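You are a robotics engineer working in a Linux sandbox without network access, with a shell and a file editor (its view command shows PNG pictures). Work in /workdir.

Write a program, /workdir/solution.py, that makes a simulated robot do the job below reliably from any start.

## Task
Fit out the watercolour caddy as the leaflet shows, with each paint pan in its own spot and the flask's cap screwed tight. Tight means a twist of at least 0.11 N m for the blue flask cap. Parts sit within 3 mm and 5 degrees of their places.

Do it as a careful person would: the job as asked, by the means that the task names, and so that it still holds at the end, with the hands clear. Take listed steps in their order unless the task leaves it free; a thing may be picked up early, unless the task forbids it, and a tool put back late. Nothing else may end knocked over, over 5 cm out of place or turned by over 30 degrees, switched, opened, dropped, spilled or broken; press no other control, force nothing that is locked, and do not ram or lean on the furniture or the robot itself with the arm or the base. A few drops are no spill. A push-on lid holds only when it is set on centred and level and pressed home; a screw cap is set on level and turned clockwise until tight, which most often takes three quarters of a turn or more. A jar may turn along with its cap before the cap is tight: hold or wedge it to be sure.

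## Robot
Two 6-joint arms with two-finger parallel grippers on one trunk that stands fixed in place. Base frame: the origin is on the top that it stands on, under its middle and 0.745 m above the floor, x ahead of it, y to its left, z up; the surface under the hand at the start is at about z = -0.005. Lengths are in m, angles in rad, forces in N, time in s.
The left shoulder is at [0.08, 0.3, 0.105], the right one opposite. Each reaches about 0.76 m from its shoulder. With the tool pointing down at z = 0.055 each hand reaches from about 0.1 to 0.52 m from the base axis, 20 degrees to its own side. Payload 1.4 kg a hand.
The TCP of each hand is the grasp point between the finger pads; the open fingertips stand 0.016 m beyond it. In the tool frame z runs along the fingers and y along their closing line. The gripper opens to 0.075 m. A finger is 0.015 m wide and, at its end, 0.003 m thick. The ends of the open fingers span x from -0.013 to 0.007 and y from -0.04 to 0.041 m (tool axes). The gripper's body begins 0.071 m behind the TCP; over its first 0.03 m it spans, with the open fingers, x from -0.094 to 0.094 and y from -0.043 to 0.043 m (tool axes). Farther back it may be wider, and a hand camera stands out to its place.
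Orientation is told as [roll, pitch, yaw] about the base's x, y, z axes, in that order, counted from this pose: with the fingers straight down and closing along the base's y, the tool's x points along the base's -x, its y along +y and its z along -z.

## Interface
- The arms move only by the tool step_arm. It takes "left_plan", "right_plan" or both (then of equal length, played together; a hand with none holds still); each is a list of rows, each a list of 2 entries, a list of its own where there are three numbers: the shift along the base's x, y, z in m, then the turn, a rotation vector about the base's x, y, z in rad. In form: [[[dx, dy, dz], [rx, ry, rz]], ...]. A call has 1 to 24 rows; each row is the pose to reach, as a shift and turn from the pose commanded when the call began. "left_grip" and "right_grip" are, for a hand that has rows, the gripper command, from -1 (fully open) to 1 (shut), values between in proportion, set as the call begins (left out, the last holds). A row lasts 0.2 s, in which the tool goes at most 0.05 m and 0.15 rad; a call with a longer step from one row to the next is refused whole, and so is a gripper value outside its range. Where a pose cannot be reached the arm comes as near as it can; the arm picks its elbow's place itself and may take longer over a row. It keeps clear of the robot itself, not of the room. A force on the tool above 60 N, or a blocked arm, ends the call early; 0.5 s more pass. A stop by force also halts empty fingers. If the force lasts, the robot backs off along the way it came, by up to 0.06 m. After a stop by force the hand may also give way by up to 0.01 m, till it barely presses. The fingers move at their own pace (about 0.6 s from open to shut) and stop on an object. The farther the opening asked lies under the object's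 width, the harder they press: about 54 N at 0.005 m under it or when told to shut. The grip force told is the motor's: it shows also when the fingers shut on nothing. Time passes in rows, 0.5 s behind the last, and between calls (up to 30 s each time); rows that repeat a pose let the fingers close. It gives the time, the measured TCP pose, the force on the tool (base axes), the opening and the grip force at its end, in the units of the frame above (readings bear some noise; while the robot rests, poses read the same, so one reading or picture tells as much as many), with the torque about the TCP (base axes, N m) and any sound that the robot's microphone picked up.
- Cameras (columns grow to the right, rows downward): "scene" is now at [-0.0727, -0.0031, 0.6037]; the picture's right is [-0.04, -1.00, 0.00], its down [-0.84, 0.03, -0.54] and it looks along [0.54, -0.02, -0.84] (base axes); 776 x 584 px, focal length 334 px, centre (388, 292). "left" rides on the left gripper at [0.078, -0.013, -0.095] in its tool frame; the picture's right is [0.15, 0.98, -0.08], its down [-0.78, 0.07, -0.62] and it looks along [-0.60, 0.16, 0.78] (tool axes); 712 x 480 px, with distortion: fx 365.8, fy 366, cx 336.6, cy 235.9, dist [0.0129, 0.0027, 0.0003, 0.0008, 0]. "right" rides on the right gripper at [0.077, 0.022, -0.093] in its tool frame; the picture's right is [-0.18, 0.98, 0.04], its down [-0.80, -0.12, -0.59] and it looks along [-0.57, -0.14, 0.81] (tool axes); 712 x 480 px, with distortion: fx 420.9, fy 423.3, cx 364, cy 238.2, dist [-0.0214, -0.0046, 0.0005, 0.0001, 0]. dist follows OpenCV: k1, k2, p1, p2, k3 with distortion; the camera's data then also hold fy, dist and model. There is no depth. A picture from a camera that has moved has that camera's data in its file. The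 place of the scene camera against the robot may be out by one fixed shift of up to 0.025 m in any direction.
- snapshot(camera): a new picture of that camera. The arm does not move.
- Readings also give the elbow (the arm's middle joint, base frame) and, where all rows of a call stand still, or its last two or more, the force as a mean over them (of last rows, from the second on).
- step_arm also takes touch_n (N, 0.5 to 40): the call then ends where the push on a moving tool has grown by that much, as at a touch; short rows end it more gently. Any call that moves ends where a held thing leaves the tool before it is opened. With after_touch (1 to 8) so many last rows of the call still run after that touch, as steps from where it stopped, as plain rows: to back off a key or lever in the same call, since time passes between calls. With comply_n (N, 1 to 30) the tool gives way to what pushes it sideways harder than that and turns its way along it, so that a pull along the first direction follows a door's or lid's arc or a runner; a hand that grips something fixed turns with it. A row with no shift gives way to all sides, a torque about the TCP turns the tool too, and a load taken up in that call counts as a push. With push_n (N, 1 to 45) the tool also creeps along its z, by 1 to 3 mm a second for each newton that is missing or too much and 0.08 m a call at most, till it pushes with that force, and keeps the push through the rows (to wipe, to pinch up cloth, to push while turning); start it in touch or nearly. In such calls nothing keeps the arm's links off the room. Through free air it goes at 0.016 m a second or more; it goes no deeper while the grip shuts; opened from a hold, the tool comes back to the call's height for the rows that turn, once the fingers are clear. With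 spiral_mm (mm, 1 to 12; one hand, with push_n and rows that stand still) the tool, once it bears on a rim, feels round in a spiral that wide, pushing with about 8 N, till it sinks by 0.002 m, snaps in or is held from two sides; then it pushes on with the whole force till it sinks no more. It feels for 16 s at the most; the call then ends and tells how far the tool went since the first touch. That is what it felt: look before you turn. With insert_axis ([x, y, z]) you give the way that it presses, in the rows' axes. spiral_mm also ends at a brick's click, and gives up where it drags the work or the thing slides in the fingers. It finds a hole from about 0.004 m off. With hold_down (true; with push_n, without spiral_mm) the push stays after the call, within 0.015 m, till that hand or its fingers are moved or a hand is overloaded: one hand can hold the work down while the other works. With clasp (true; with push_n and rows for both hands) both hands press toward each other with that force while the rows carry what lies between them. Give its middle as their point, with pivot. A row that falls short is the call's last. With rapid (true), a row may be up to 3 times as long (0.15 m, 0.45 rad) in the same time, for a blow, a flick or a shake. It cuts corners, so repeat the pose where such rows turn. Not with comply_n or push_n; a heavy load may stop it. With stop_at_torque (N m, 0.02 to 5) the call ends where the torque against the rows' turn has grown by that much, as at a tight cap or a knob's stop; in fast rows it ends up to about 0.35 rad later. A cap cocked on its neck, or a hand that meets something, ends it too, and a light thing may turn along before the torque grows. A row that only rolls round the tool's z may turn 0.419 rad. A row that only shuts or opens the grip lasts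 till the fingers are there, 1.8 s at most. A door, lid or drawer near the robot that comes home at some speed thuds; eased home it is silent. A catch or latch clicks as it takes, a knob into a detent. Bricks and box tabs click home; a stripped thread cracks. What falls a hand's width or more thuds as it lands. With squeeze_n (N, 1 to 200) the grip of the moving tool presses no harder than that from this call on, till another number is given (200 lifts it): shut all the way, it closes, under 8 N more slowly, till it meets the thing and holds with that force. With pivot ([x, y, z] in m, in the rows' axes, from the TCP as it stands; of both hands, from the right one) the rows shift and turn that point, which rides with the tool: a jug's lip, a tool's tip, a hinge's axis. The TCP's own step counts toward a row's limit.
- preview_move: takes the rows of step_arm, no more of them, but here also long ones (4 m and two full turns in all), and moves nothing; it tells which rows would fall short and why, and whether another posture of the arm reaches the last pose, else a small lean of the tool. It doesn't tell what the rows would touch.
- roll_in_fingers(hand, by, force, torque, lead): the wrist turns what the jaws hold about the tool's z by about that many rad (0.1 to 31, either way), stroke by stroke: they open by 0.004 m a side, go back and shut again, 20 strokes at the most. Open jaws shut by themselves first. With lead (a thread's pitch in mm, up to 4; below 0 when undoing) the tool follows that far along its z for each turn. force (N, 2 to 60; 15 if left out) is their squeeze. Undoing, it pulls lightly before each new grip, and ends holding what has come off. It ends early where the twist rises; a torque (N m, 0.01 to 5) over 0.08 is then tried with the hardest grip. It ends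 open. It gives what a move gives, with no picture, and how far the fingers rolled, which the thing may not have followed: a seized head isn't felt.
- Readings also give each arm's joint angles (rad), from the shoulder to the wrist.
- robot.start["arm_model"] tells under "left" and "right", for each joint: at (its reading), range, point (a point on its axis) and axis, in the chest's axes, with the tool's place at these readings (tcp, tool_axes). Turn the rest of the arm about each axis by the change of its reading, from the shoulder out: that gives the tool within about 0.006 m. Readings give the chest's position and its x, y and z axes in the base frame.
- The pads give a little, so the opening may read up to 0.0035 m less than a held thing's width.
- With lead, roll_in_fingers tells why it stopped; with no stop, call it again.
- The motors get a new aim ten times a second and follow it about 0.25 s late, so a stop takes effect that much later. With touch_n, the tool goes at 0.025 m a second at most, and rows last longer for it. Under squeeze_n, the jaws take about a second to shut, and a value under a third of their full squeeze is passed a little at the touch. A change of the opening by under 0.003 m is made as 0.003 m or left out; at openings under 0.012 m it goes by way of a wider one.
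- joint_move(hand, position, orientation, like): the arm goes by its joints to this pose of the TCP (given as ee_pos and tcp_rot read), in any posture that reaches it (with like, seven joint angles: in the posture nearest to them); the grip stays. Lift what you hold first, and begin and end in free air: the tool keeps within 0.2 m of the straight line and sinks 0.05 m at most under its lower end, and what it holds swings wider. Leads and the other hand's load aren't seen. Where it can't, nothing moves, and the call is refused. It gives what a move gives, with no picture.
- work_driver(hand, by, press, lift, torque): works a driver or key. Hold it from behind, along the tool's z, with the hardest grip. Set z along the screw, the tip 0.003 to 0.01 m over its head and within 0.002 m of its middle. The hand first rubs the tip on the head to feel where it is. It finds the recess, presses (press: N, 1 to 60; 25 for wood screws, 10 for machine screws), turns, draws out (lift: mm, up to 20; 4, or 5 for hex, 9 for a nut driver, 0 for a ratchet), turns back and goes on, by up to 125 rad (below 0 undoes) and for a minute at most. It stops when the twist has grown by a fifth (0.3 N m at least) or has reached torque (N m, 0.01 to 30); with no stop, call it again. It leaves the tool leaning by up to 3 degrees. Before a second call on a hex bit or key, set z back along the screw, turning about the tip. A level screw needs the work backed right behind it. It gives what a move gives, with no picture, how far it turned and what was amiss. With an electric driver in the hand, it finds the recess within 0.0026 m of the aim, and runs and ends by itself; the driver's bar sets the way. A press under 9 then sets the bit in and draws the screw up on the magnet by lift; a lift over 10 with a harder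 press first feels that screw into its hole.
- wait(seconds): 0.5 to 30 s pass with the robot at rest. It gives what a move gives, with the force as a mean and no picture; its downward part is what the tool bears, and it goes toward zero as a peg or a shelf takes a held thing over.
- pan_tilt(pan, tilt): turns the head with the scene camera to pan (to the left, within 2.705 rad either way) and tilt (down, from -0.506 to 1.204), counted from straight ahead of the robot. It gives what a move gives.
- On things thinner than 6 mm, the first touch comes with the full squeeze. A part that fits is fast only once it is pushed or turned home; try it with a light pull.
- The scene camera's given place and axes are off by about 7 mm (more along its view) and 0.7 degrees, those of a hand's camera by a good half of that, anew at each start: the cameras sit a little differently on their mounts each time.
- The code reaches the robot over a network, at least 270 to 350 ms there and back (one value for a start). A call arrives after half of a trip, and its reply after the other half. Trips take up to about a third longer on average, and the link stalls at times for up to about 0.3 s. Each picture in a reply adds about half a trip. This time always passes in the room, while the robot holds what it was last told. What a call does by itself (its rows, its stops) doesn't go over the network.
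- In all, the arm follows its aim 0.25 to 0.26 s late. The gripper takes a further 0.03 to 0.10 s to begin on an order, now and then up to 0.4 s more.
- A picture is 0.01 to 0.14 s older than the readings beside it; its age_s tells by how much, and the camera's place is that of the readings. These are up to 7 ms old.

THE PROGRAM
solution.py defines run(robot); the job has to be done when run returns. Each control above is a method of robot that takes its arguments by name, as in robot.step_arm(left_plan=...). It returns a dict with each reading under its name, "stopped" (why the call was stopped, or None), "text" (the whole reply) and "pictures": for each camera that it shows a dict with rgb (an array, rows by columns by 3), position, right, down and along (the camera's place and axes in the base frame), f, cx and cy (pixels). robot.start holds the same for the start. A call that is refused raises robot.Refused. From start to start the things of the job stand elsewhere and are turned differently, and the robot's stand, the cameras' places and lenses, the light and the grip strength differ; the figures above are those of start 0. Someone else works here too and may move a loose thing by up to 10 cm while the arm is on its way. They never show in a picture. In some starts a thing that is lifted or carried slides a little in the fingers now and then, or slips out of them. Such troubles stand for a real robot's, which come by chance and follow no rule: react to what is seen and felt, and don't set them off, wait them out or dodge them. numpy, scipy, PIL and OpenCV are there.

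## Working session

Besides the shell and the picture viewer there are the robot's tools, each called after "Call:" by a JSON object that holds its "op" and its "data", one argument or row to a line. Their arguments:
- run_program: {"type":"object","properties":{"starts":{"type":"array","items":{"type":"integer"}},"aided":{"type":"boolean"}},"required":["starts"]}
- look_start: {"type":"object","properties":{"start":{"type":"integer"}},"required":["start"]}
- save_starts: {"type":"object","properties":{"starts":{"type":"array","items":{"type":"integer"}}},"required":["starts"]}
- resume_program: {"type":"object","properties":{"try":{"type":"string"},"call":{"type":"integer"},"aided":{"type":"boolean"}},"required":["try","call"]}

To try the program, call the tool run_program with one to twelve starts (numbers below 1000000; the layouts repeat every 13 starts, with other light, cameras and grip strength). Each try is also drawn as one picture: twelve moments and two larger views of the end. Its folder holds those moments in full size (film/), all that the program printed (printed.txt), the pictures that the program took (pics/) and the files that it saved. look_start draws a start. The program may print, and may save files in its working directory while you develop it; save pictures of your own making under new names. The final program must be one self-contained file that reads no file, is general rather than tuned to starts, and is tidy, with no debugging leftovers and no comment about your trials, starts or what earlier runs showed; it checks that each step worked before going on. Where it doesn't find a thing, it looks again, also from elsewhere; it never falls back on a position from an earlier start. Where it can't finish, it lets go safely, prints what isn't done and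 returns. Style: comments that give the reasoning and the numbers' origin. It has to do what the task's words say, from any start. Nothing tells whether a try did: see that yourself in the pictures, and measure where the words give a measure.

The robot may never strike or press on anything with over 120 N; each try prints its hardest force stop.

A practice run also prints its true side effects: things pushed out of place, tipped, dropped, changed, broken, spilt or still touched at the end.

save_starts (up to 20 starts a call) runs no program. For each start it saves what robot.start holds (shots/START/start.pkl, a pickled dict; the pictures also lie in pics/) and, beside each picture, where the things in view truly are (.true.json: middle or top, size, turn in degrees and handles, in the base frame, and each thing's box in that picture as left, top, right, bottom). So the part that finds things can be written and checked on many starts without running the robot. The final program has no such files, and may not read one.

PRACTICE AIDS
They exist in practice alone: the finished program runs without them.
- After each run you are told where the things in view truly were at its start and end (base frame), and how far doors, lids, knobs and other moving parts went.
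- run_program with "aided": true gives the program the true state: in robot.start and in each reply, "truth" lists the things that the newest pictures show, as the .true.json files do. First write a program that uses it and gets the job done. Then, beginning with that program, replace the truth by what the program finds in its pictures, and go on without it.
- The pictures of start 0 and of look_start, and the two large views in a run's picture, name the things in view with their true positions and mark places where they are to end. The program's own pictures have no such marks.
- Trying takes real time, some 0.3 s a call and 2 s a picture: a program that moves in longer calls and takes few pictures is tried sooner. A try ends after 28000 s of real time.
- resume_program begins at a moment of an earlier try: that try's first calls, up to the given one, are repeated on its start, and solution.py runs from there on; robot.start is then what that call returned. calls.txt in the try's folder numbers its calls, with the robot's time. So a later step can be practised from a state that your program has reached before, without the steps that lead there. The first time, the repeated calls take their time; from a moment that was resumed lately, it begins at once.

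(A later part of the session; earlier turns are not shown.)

View /workdir/v/a.jpg

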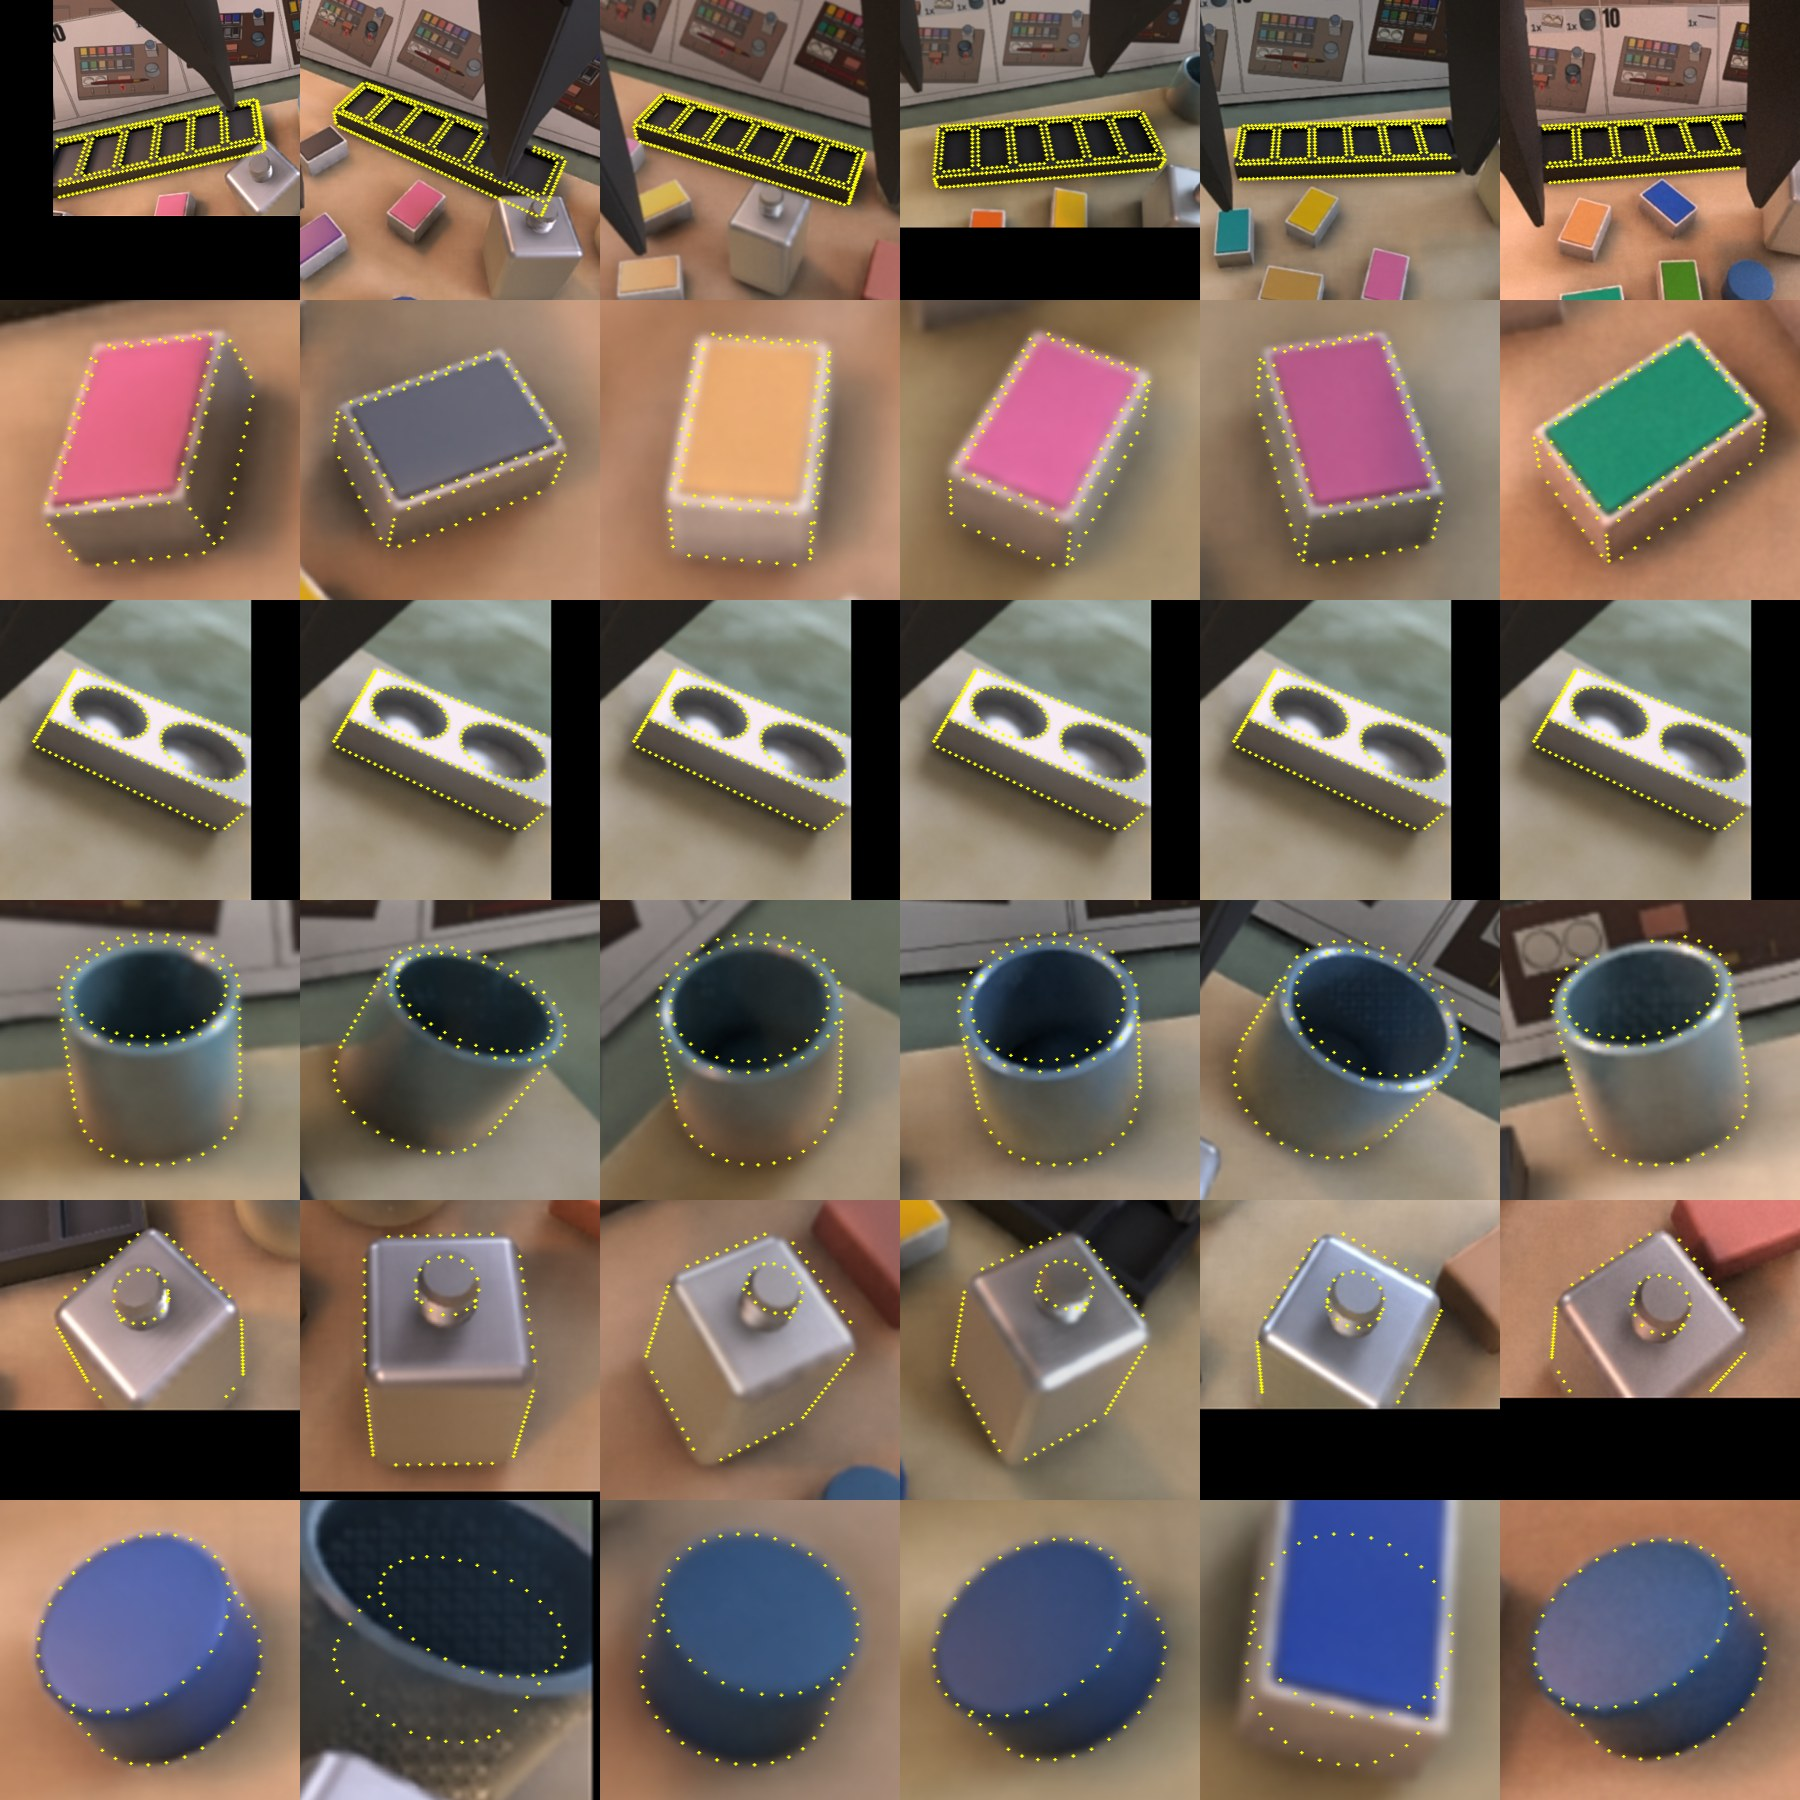

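```bash
cd /workdir && ls -la . src dev runs && cat src/a_geom.py src/b_edges.py
```

```text
.:
total 44
drwxr-xr-x  9 agent agent 4096 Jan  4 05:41 .
drwxr-xr-x 22 root  root  4096 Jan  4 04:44 ..
drwxr-xr-x  2 agent agent 4096 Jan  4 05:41 dev
drwxr-xr-x  2 agent agent 4096 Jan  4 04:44 pics
drwxr-xr-x 12 agent agent 4096 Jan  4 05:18 runs
drwxr-xr-x 22 agent agent 4096 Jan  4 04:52 shots
-rw-r--r--  1 agent agent 5956 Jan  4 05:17 solution.py
drwxr-xr-x  2 agent agent 4096 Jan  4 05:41 src
drwxr-xr-x  3 agent agent 4096 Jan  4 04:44 start0
drwxr-xr-x  2 agent agent 4096 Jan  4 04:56 v

dev:
total 560
drwxr-xr-x 2 agent agent   4096 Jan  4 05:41 .
drwxr-xr-x 9 agent agent   4096 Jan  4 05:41 ..
-rw-r--r-- 1 agent agent   3882 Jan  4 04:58 base.py
-rw-r--r-- 1 agent agent 464471 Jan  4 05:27 cad.pkl
-rw-r--r-- 1 agent agent    857 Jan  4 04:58 e1.py
-rw-r--r-- 1 agent agent   2074 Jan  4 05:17 e2.py
-rw-r--r-- 1 agent agent   2540 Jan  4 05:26 fing.pkl
-rw-r--r-- 1 agent agent    827 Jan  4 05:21 mont.py
-rw-r--r-- 1 agent agent    892 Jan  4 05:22 t1.py
-rw-r--r-- 1 agent agent   1216 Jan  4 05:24 t2.py
-rw-r--r-- 1 agent agent   3500 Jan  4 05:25 t3.py
-rw-r--r-- 1 agent agent   2536 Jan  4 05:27 t4.py
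-rw-r--r-- 1 agent agent   1748 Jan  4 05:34 t5.py
-rw-r--r-- 1 agent agent   1057 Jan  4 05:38 t6.py
-rw-r--r-- 1 agent agent   5632 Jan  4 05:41 t7.py
-rw-r--r-- 1 agent agent  35447 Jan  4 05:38 truth.pkl
-rw-r--r-- 1 agent agent   6547 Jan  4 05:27 vis0.py

runs:
total 48
drwxr-xr-x 12 agent agent 4096 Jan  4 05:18 .
drwxr-xr-x  9 agent agent 4096 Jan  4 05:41 ..
drwxr-xr-x  3 agent agent 4096 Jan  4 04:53 002_start1
drwxr-xr-x  4 agent agent 4096 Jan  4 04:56 003_start3
drwxr-xr-x  4 agent agent 4096 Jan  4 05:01 004_start3
drwxr-xr-x  4 agent agent 4096 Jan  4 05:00 004_start4
drwxr-xr-x  4 agent agent 4096 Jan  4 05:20 005_start13
drwxr-xr-x  4 agent agent 4096 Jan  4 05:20 005_start14
drwxr-xr-x  4 agent agent 4096 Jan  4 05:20 005_start16
drwxr-xr-x  4 agent agent 4096 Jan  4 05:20 005_start19
drwxr-xr-x  4 agent agent 4096 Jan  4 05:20 005_start23
drwxr-xr-x  4 agent agent 4096 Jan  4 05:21 005_start25

src:
total 28
drwxr-xr-x 2 agent agent  4096 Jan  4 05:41 .
drwxr-xr-x 9 agent agent  4096 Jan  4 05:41 ..
-rw-r--r-- 1 agent agent  2069 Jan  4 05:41 a_geom.py
-rw-r--r-- 1 agent agent  3249 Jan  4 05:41 b_edges.py
-rw-r--r-- 1 agent agent 10095 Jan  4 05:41 c_view.py
import cv2
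import numpy as np
from scipy.optimize import linear_sum_assignment
from scipy.spatial.transform import Rotation

MM = 0.001
DEG = np.pi / 180
X, Y, Z = np.eye(3)


# ---------------------------------------------------------------- poses (4 x 4 matrices)

def turn(vector):
    return cv2.Rodrigues(np.asarray(vector, float))[0]


def frame(position=(0, 0, 0), rotation=None):
    pose = np.eye(4)
    pose[:3, 3] = position
    if rotation is not None:
        pose[:3, :3] = rotation
    return pose


def upright(position, yaw=0.0):
    return frame(position, turn(Z * yaw))


def inverse(pose):
    return frame(-pose[:3, :3].T @ pose[:3, 3], pose[:3, :3].T)


def carry(pose, points):
    return np.asarray(points) @ pose[:3, :3].T + pose[:3, 3]


def twist(six):
    return frame(six[:3], turn(six[3:]))


def untwist(pose):
    return np.r_[pose[:3, 3], Rotation.from_matrix(pose[:3, :3]).as_rotvec()]


def difference(a, b):
    """Shift and turn, in the outer frame's axes, that take pose a to pose b."""
    return untwist(frame(b[:3, 3] - a[:3, 3], b[:3, :3] @ a[:3, :3].T))


def nudged(pose, shift=(0, 0, 0), rotation=(0, 0, 0)):
    """The pose shifted, and turned about its own origin, in the outer frame's axes."""
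    return frame(pose[:3, 3] + shift, turn(rotation) @ pose[:3, :3])


def blend(a, b, part):
    step = difference(a, b) * part
    return nudged(a, step[:3], step[3:])


def yaw_of(pose):
    return np.arctan2(pose[1, 0] - pose[0, 1], pose[0, 0] + pose[1, 1])


def tilt_of(pose):
    return np.arccos(np.clip(pose[2, 2], -1, 1))


def wrapped(angle, period=2 * np.pi):
    return (angle + period / 2) % period - period / 2


def from_axes(position, axes):
    """Pose from rounded axes, made orthogonal again."""
    u, _, vt = np.linalg.svd(np.array(axes, float).T)
    return frame(position, u @ vt)


def trust(shift_mm, turn_deg):
    """Information matrix of a pose known to these standard deviations (one, or one per axis)."""
    return np.diag(np.r_[np.ones(3) * shift_mm * MM, np.ones(3) * turn_deg * DEG] ** -2.0)
# ---------------------------------------------------------------- edge models
# A model is a table of samples along a thing's edges. Columns: point, tangent, the normals of
# the two faces that meet there, the direction of the darker side (zero if it may be either), and
# a flag for rounded surfaces, whose samples show only where they lie on the outline.

NOWHERE = np.zeros(3)


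def edge(a, b, face1, face2, dark=NOWHERE, rounded=False, step=3.0):
    a, b = np.array(a, float), np.array(b, float)
    length = np.linalg.norm(b - a)
    count = max(1, round(length / step))
    points = a + (np.arange(count)[:, None] + 0.5) / count * (b - a)
    return np.c_[points, np.tile(np.r_[(b - a) / length, face1, face2, dark, rounded], (count, 1))]


def sides(centre, size, inset=0.0):
    """The four sides of a level rectangle: start, end and outward normal."""
    for out, along in ((X, Y), (-X, Y), (Y, X), (-Y, X)):
        middle = np.array(centre, float) + out * np.r_[size, 0] / 2
        half = along * (np.r_[size, 0] / 2 - inset)
        yield middle - half, middle + half, out


def rim(centre, size, step=3.0):
    """Rim of a rectangular hollow, or of a dark patch: it is darker inside than outside."""
    return np.vstack([edge(a, b, Z, Z, -out, step=step) for a, b, out in sides(centre, size, 1.0)])


def block(size, height, step=3.0):
    edges = []
    for a, b, out in sides((0, 0, 0), size, 1.0):
        edges += [edge(a + Z * height, b + Z * height, Z, out, step=step), edge(a, b, out, out, step=step)]
    for sx in (-1, 1):
        for sy in (-1, 1):
            foot = np.array([sx * size[0] / 2, sy * size[1] / 2, 0])
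            edges.append(edge(foot + Z, foot + Z * (height - 1), X * sx, Y * sy, step=step))
    return np.vstack(edges)


def ring(centre, radius, kind, count=32):
    """A level circle: the 'top' or 'foot' edge of a cylinder, or the rim of a 'hollow'."""
    angles = (np.arange(count) + 0.5) * 2 * np.pi / count
    out = np.c_[np.cos(angles), np.sin(angles), np.zeros(count)]
    up = np.tile(Z, (count, 1))
    faces = {'top': (up, out, 0 * out), 'foot': (out, out, 0 * out), 'hollow': (up, up, -out)}[kind]
    return np.c_[(out * radius + centre, np.cross(Z, out)) + faces + (np.zeros(count),)]


def mantle(profile, centre=NOWHERE, first=0.0, span=2 * np.pi, step=3.0):
    """A surface turned about the vertical, from (height, radius) pairs, in facets of 10 degrees."""
    facet = 10 * DEG
    out = lambda angle: np.array([np.cos(angle), np.sin(angle), 0])
    edges = []
    for (z0, r0), (z1, r1) in zip(profile, profile[1:]):
        slope = Z * (r0 - r1) / (z1 - z0)
        for angle in np.arange(first + facet / 2, first + span, facet):
            edges.append(edge(centre + out(angle) * r0 + Z * z0, centre + out(angle) * r1 + Z * z1,
                              out(angle - facet / 2) + slope, out(angle + facet / 2) + slope,
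                              rounded=True, step=step))
    return np.vstack(edges)


def moved(edges, pose):
    result = edges.copy()
    result[:, :15] = (edges[:, :15].reshape(-1, 3) @ pose[:3, :3].T).reshape(-1, 15)
    result[:, :3] += pose[:3, 3]
    return result


def scaled(edges, factor):
    return np.c_[edges[:, :3] * factor, edges[:, 3:]]
```

```bash
cd /workdir && cat src/c_view.py && cat dev/base.py && cat dev/e2.py
```

```text
# ---------------------------------------------------------------- pictures

def orientation_field(image, valid, blur):
    """Edge direction as a doubled angle, of length near 1 on any clear edge, whatever its contrast.

    Clutter of mixed directions averages out in it. 0.03 per pixel in log colour is about three
    times the cameras' grain.
    """
    log = np.log(cv2.GaussianBlur(image, (0, 0), 0.7) + 25)
    gx, gy = cv2.Sobel(log, -1, 1, 0, scale=0.125), cv2.Sobel(log, -1, 0, 1, scale=0.125)
    xx, yy, xy = (cv2.transform(product, np.ones((1, 3))) for product in (gx * gx, gy * gy, gx * gy))
    weight = valid / (xx + yy + np.float32(0.03 ** 2))
    return cv2.GaussianBlur(cv2.merge([(xx - yy) * weight, 2 * xy * weight]), (0, 0), blur)


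def doubled(normals):
    return np.stack([normals[..., 0] ** 2 - normals[..., 1] ** 2, 2 * normals[..., 0] * normals[..., 1]], -1)


class View:
    """One picture. `pose` is the camera's place in the world, as well as it is known."""

    def __init__(self, picture):
        self.image = cv2.GaussianBlur(np.asarray(picture['rgb'], np.float32), (0, 0), 0.6)
        self.focal = np.array([picture['f'], picture.get('fy', picture['f'])], float)
        self.centre = np.array([picture['cx'], picture['cy']], float)
        self.dist = np.array(picture.get('dist', np.zeros(5)), float)
        self.told = from_axes(picture['position'], [picture['right'], picture['down'], picture['along']])
        self.pose = self.told
        self.valid = np.zeros(self.image.shape[:2], np.uint8)
        self.valid[4:-4, 4:-4] = 1

    def pixels(self, points):
        """Pixels of points given in the camera's frame."""
        depth = np.maximum(points[..., 2], 1e-3)
        x, y = np.clip(points[..., 0] / depth, -3, 3), np.clip(points[..., 1] / depth, -3, 3)
        k1, k2, p1, p2, k3 = self.dist
        r2 = np.minimum(x * x + y * y, 2.0)
        gain = 1 + r2 * (k1 + r2 * (k2 + r2 * k3))
        return np.stack([x * gain + 2 * p1 * x * y + p2 * (r2 + 2 * x * x),
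                         y * gain + p1 * (r2 + 2 * y * y) + 2 * p2 * x * y], -1) * self.focal + self.centre

    def project(self, points):
        return self.pixels(carry(inverse(self.pose), points))

    def shows(self, pixels):
        height, width = self.valid.shape
        index = np.rint(pixels).astype(int)
        return self.valid[index[..., 1].clip(0, height - 1), index[..., 0].clip(0, width - 1)] > 0

    def colours(self, pixels):
        grid = np.asarray(pixels, np.float32)
        found = cv2.remap(self.image, grid.reshape(-1, grid.shape[-2], 2), None, cv2.INTER_LINEAR,
                          borderMode=cv2.BORDER_REPLICATE)
        return found.reshape(grid.shape[:-1] + (3,))

    def hide(self, pixels, margin):
        """Leave the convex hull of these pixels out of all measuring."""
        hull = cv2.convexHull(np.rint(pixels).astype(np.int32))
        cv2.fillConvexPoly(self.valid, hull, 0)
        if margin:
            cv2.polylines(self.valid, [hull], True, 0, 2 * margin)


class Trace:
    """The samples of an edge model that show in a view, with their pixels and normals."""

    def __init__(self, view, edges, pose, blockers=()):
        seen = moved(edges, inverse(view.pose) @ pose)
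        points = seen[:, :3]
        front1, front2 = (seen[:, 6:9] * points).sum(1) < 0, (seen[:, 9:12] * points).sum(1) < 0
        facing = np.where(seen[:, 15] > 0, front1 != front2, front1 | front2)
        self.possible = max(1, facing.sum())
        keep = np.flatnonzero(facing & (points[:, 2] > 0.02) & view.shows(view.pixels(points)))
        keep = keep[~hidden(view.pose[:3, 3], carry(pose, edges[keep, :3]), blockers)]
        seen, points = seen[keep], points[keep]
        self.index, self.points, self.pixels = keep, edges[keep, :3], view.pixels(points)
        tangent = view.pixels(points + 1e-4 * seen[:, 3:6]) - self.pixels
        self.tangent = tangent / (np.linalg.norm(tangent, axis=1, keepdims=True) + 1e-12)
        self.normal = self.tangent[:, ::-1] * [-1, 1]
        self.signed = np.abs(seen[:, 12:15]).sum(1) > 0
        darkward = view.pixels(points + 1e-4 * seen[:, 12:15]) - self.pixels
        self.normal[(darkward * self.normal).sum(1) < 0] *= -1

    def snap(self, view, reach):
        """Offset (pixels) and contrast of the likeliest picture edge within reach of each sample."""
        across = np.arange(-int(np.ceil(reach)) - 2, int(np.ceil(reach)) + 3)
        along = np.array([-2.25, -0.75, 0.75, 2.25])
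        grid = (self.pixels[:, None, None] + along[:, None, None] * self.tangent[:, None, None]
                + across[:, None] * self.normal[:, None, None])
        profile = view.colours(grid).mean(1)
        slope = (profile[:, 2:] - profile[:, :-2]) / (profile.mean((1, 2), keepdims=True) + 25)
        response = np.where(self.signed[:, None], -slope.mean(2), np.sqrt((slope ** 2).mean(2)))
        before, here, after = response[:, :-2], response[:, 1:-1], response[:, 2:]
        merit = (((here >= before) & (here > after)) * np.sqrt(np.maximum(here, 0))
                 * np.exp(-(across[2:-2] / reach) ** 2))
        best = np.arange(len(merit)), merit.argmax(1)
        fine = 0.5 * (before - after)[best] / np.minimum((before - 2 * here + after)[best], -1e-9)
        found = merit[best] > 0
        return np.where(found, across[2:-2][best[1]] + fine, 0), np.where(found, here[best], 0)


def hidden(eye, points, boxes):
    """Which points lie behind one of the boxes (pose, low corner, high corner), seen from the eye."""
    result = np.zeros(len(points), bool)
    for pose, low, high in boxes:
        origin = (eye - pose[:3, 3]) @ pose[:3, :3]
        rays = (points - eye) @ pose[:3, :3] + 1e-12
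        a, b = (low - origin) / rays, (high - origin) / rays
        enter, leave = np.minimum(a, b).max(1), np.maximum(a, b).min(1)
        result |= (enter < leave) & (enter < 0.995) & (leave > 0)
    return result


class Fit:
    """The pose at which an edge model lies best on a view, starting from an expected pose.

    `prior` is the expected pose's information matrix, in the model's axes. The result holds the
    pose, the share of the visible samples that met an edge (`quality`), the share of the model
    that is visible (`seen`), and what the picture alone tells about the pose (`information`).
    """

    def __init__(self, view, edges, expected, prior, blockers=(), start=None, reaches=(6, 4, 2.5, 2)):
        self.pose = expected if start is None else start
        self.quality, self.seen, self.count, self.information = 0.0, 0.0, 0, np.zeros((6, 6))
        to_camera = inverse(view.pose)
        for reach in reaches:
            self.trace = trace = Trace(view, edges, self.pose, blockers)
            self.count, self.seen = len(trace.index), len(trace.index) / trace.possible
            if self.count < 6:
                self.quality = 0.0
                return
            offset, contrast = trace.snap(view, reach)
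            targets = trace.pixels + offset[:, None] * trace.normal
            # An edge of 4 % contrast, just above the grain, counts half.
            clear = contrast ** 2 / (contrast ** 2 + 0.04 ** 2)
            for _ in range(2):
                in_camera = to_camera @ self.pose
                points = carry(in_camera, trace.points)
                miss = ((targets - view.pixels(points)) * trace.normal).sum(1)
                gain = trace.normal * view.focal / points[:, 2:]
                push = np.c_[gain, -(gain * points[:, :2]).sum(1) / points[:, 2]] @ in_camera[:3, :3]
                jacobian = np.c_[push, np.cross(trace.points, push)]
                weighted = jacobian.T * (clear / (1 + (miss / (0.3 * reach)) ** 2))
                self.information = weighted @ jacobian
                drift = untwist(inverse(expected) @ self.pose)
                step = np.linalg.solve(self.information + prior, weighted @ miss - prior @ drift)
                self.pose = self.pose @ twist(step)
            self.miss, self.clear = miss - jacobian @ step, clear
            self.quality = float((clear * (np.abs(self.miss) < 1.0)).mean())


class Plan:
    """A view resampled as a map of the level plane at a given height."""

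    def __init__(self, view, centre, half, height, cell):
        self.cell, self.height = cell, height
        self.corner = np.asarray(centre)[:2] - half
        xs, ys = (np.arange(0, 2 * h, cell) for h in np.ones(2) * half)
        grid = np.stack(np.broadcast_arrays(self.corner[0] + xs, self.corner[1] + ys[:, None], height), -1)
        pixels = view.project(grid)
        self.image, self.valid = view.colours(pixels), view.shows(pixels).astype(np.float32)
        self.field = cv2.split(orientation_field(self.image, self.valid, 1.0))

    def match(self, edges, yaws, count, apart, weight=1.0):
        """The best places (score, x, y, yaw) for the level edges of a model, `apart` from each other."""
        radius = int(np.abs(edges[:, :2]).max() * 1.42 / self.cell) + 2
        best, best_yaw = np.full(self.valid.shape, -1.0), np.zeros(self.valid.shape)
        for yaw in yaws:
            turned = moved(edges, upright(NOWHERE, yaw))
            column, row = np.rint(turned[:, :2] / self.cell).astype(int).T + radius
            score = 0
            for channel, wanted in zip(self.field, doubled(np.c_[-turned[:, 4], turned[:, 3]]).T):
                kernel = np.zeros((2 * radius + 1,) * 2, np.float32)
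                np.add.at(kernel, (row, column), wanted / len(edges))
                score = score + cv2.filter2D(channel, -1, kernel, borderType=cv2.BORDER_CONSTANT)
            best_yaw[score > best] = yaw
            best = np.maximum(best, score)
        best *= weight
        places = []
        for _ in range(count):
            row, column = np.unravel_index(best.argmax(), best.shape)
            places.append((best[row, column], *(self.corner + self.cell * np.array([column, row])),
                           best_yaw[row, column]))
            cv2.circle(best, (int(column), int(row)), int(apart / self.cell), -1.0, -1)
        return places
import numpy as np, time, pickle, os, cv2
from scipy.spatial.transform import Rotation as Rot
np.set_printoptions(precision=4,suppress=True,linewidth=200)
DOWN=np.diag([-1.,1,-1])
def rv(v): return cv2.Rodrigues(np.asarray(v,float))[0]
def vr(R): return Rot.from_matrix(R).as_rotvec()
def T_(R,p):
    T=np.eye(4); T[:3,:3]=R; T[:3,3]=p; return T
def inv(T): return T_(T[:3,:3].T,-T[:3,:3].T@T[:3,3])
def pose(p,rpy): return T_(Rot.from_euler('xyz',rpy).as_matrix()@DOWN,p)
def tool(p,yaw=0,lean=0,side=0): return T_(rv([0,0,yaw])@rv([0,lean,0])@rv([side,0,0])@DOWN,p)
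def rd(r,h): return pose(r[h+'_ee_pos'],r[h+'_tcp_rot'])
def orth(R):
    u,s,v=np.linalg.svd(R); return u@v
def campose(p): return T_(orth(np.array([p['right'],p['down'],p['along']]).T),p['position'])
J=[0,1,3,4,5,6]
class Kin:
    def __init__(s,start,h):
        m=start['arm_model'][h]; c=np.array(start['chest position'])
        s.q0=np.array(m['at'])[J]; s.lim=np.array(m['range'])[J]
        s.pt=np.array(m['point'])[J]+c; a=np.array(m['axis'])[J]; s.ax=a/np.linalg.norm(a,axis=1)[:,None]
        s.T0=T_(orth(np.array(m['tool_axes']).T),np.array(m['tcp'])+c)
    def fk(s,q,jac=False):
        T=np.eye(4); A=[];P=[]
        for i in range(6):
            A.append(T[:3,:3]@s.ax[i]); P.append(T[:3,:3]@s.pt[i]+T[:3,3])
            R=rv(s.ax[i]*(q[i]-s.q0[i])); T=T@T_(R,s.pt[i]-R@s.pt[i])
        T=T@s.T0
        if not jac: return T
        A=np.array(A);P=np.array(P)
        return T,np.vstack([np.cross(A,T[:3,3]-P).T,A.T]),P
    def ik(s,G,q=None):
        q=s.q0.copy() if q is None else np.array(q,float)
        for it in range(60):
            T,Jc,_=s.fk(q,True); e=np.r_[G[:3,3]-T[:3,3],vr(G[:3,:3]@T[:3,:3].T)]
            if np.abs(e).max()<1e-6: break
            d=np.linalg.solve(Jc.T@Jc+1e-6*np.eye(6),Jc.T@e); q+=d*min(1,0.4/np.abs(d).max())
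        ok=np.abs(e).max()<1e-4 and (q>s.lim[:,0]+0.02).all() and (q<s.lim[:,1]-0.02).all()
        return q,ok
class Rec:
    def __init__(s,robot): s.r=robot; s.start=robot.start; s.Refused=robot.Refused; s.log=[('start',{},s.strip(robot.start))]
    def strip(s,r): 
        o={k:v for k,v in r.items() if k!='pictures'}
        o['pictures']={c:{k:(v if k!='rgb' else cv2.imencode('.png',np.asarray(v))[1]) for k,v in p.items()} for c,p in r.get('pictures',{}).items()}
        return o
    def __getattr__(s,n):
        def f(**kw):
            r=getattr(s.r,n)(**kw); s.log.append((n,kw,s.strip(r))); return r
        return f
    def note(s,*a): s.log.append(('note',a,None))
    def save(s): pickle.dump(s.log,open('log.pkl','wb'))
class Hand:
    def __init__(s,robot,h):
        s.r=robot;s.h=h;s.k=Kin(robot.start,h);s.last=robot.start;s.cmd=rd(robot.start,h)
    def rows(s,Ts,**kw):
        rows=[[list(T[:3,3]-s.cmd[:3,3]),list(vr(T[:3,:3]@s.cmd[:3,:3].T))] for T in Ts]
        s.last=s.r.step_arm(**{s.h+'_plan':rows},**kw); s.cmd=Ts[-1].copy()
        if 'out of reach' in s.last['text']: print([l for l in s.last['text'].split('\n') if 'out of reach' in l])
        s.r.note('cmd',s.h,Ts)
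        return s.last
    def line(s,A,G,step=0.035,turn=0.13):
        d=G[:3,3]-A[:3,3]; w=vr(G[:3,:3]@A[:3,:3].T)
        n=int(max(1,np.ceil(np.linalg.norm(d)/step),np.ceil(np.linalg.norm(w)/turn)))
        return [T_(rv(w*(i+1)/n)@A[:3,:3],A[:3,3]+d*(i+1)/n) for i in range(n)]
    def go(s,G,hold=0,**kw): return s.rows(s.line(s.cmd,G)+[G]*hold,**kw)
    def now(s): return rd(s.last,s.h)
    def err(s):
        T=s.now(); return np.r_[(T[:3,3]-s.cmd[:3,3])*1e3,np.degrees(vr(T[:3,:3]@s.cmd[:3,:3].T))].round(1)
    def qerr(s):
        q,_=s.k.ik(s.cmd,np.array(s.last[s.h+'_joint angles'])[J]); q2,_=s.k.ik(s.now(),q); return ((q2-q)*1e3).round(1)
def load(path):
    L=pickle.load(open(path,'rb'))
    for n,kw,r in L:
        if r:
            for p in r['pictures'].values(): p['rgb']=cv2.imdecode(p['rgb'],1)
    return L
def run(robot):
    R=Rec(robot); HL=Hand(R,'left'); HR=Hand(R,'right')
    def q_of(H): return H.k.ik(H.cmd,np.array(H.last[H.h+'_joint angles'])[J])[0]
    def jgo(H,G,**kw):
        q0=q_of(H); q1,ok=H.k.ik(G,q0)
        if not ok: return False
        for n in range(2,80):
            Ts=[H.k.fk(q0+(q1-q0)*i/n) for i in range(n+1)]
            if all(np.linalg.norm(a[:3,3]-b[:3,3])<0.045 and np.linalg.norm(vr(a[:3,:3]@b[:3,:3].T))<0.14 for a,b in zip(Ts,Ts[1:])): break
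        Ts=Ts[1:]
        for i in range(0,len(Ts),24): H.rows(Ts[i:i+24],**kw)
        return True
    tr=robot.start['truth']; tr=tr['things'] if isinstance(tr,dict) else tr
    cad=[t for t in tr if 'caddy' in t['name']][0]; c=np.array(cad['centre']); a=np.radians(cad['yaw']+90)
    jgo(HL,tool([0.12,0.55,0.13],1.2)); jgo(HR,tool([0.12,-0.55,0.13],-1.2))
    R.pan_tilt(pan=float(np.arctan2(c[1]-0.14,0.4)),tilt=1.0)
    R.snapshot(camera='scene')
    rng=np.random.default_rng(1)
    Rz=rv([0,0,a])
    def P(x,y,z): return np.r_[(c+Rz@np.array([x,y,0]))[:2],z]
    for x,y,z,yaw in [(0.0,-0.5,0.13,0),(0.1,-0.48,0.13,0),(0.02,-0.32,0.13,0),(0.12,-0.33,0.13,0),(0.05,-0.4,0.12,0.8),(0.05,-0.25,0.12,1.3),(0.1,-0.45,0.12,-0.8),(0.0,-0.3,0.11,-0.5)]:
        for lean in [0,-0.1,-0.2,-0.3]:
            if jgo(HR,tool(P(x,y,z),yaw+a,lean)): R.snapshot(camera='right'); break
    jgo(HR,tool([0.12,-0.55,0.13],-1.2))
    for x,y,z,yaw in [(0.0,0.22,0.13,0),(0.12,0.22,0.13,0),(0.2,0.2,0.11,0),(0.18,0.0,0.11,0)]:
        for lean in [0,-0.1,-0.2,-0.3]:
            if jgo(HL,tool(P(x,y,z),yaw+a,lean)): R.snapshot(camera='left'); break
    n=0; yaws=np.r_[np.linspace(0.8,-2.2,16),np.linspace(-2.0,0.5,14)]
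    while n<len(yaws):
        yaw=yaws[n]
        look=P(rng.uniform(-.07,.06),rng.uniform(-.1,.1),0)
        p=look+0.03*np.array([np.cos(yaw),np.sin(yaw),0]); p[2]=rng.uniform(0.085,0.14)
        if jgo(HL,tool(p,yaw,rng.uniform(-.15,.35),rng.uniform(-.2,.2)),left_grip=float(rng.choice([-1,-0.4,0.1,0.6,1]))):
            R.snapshot(camera='left'); n+=1
    R.save(); print('done')
```

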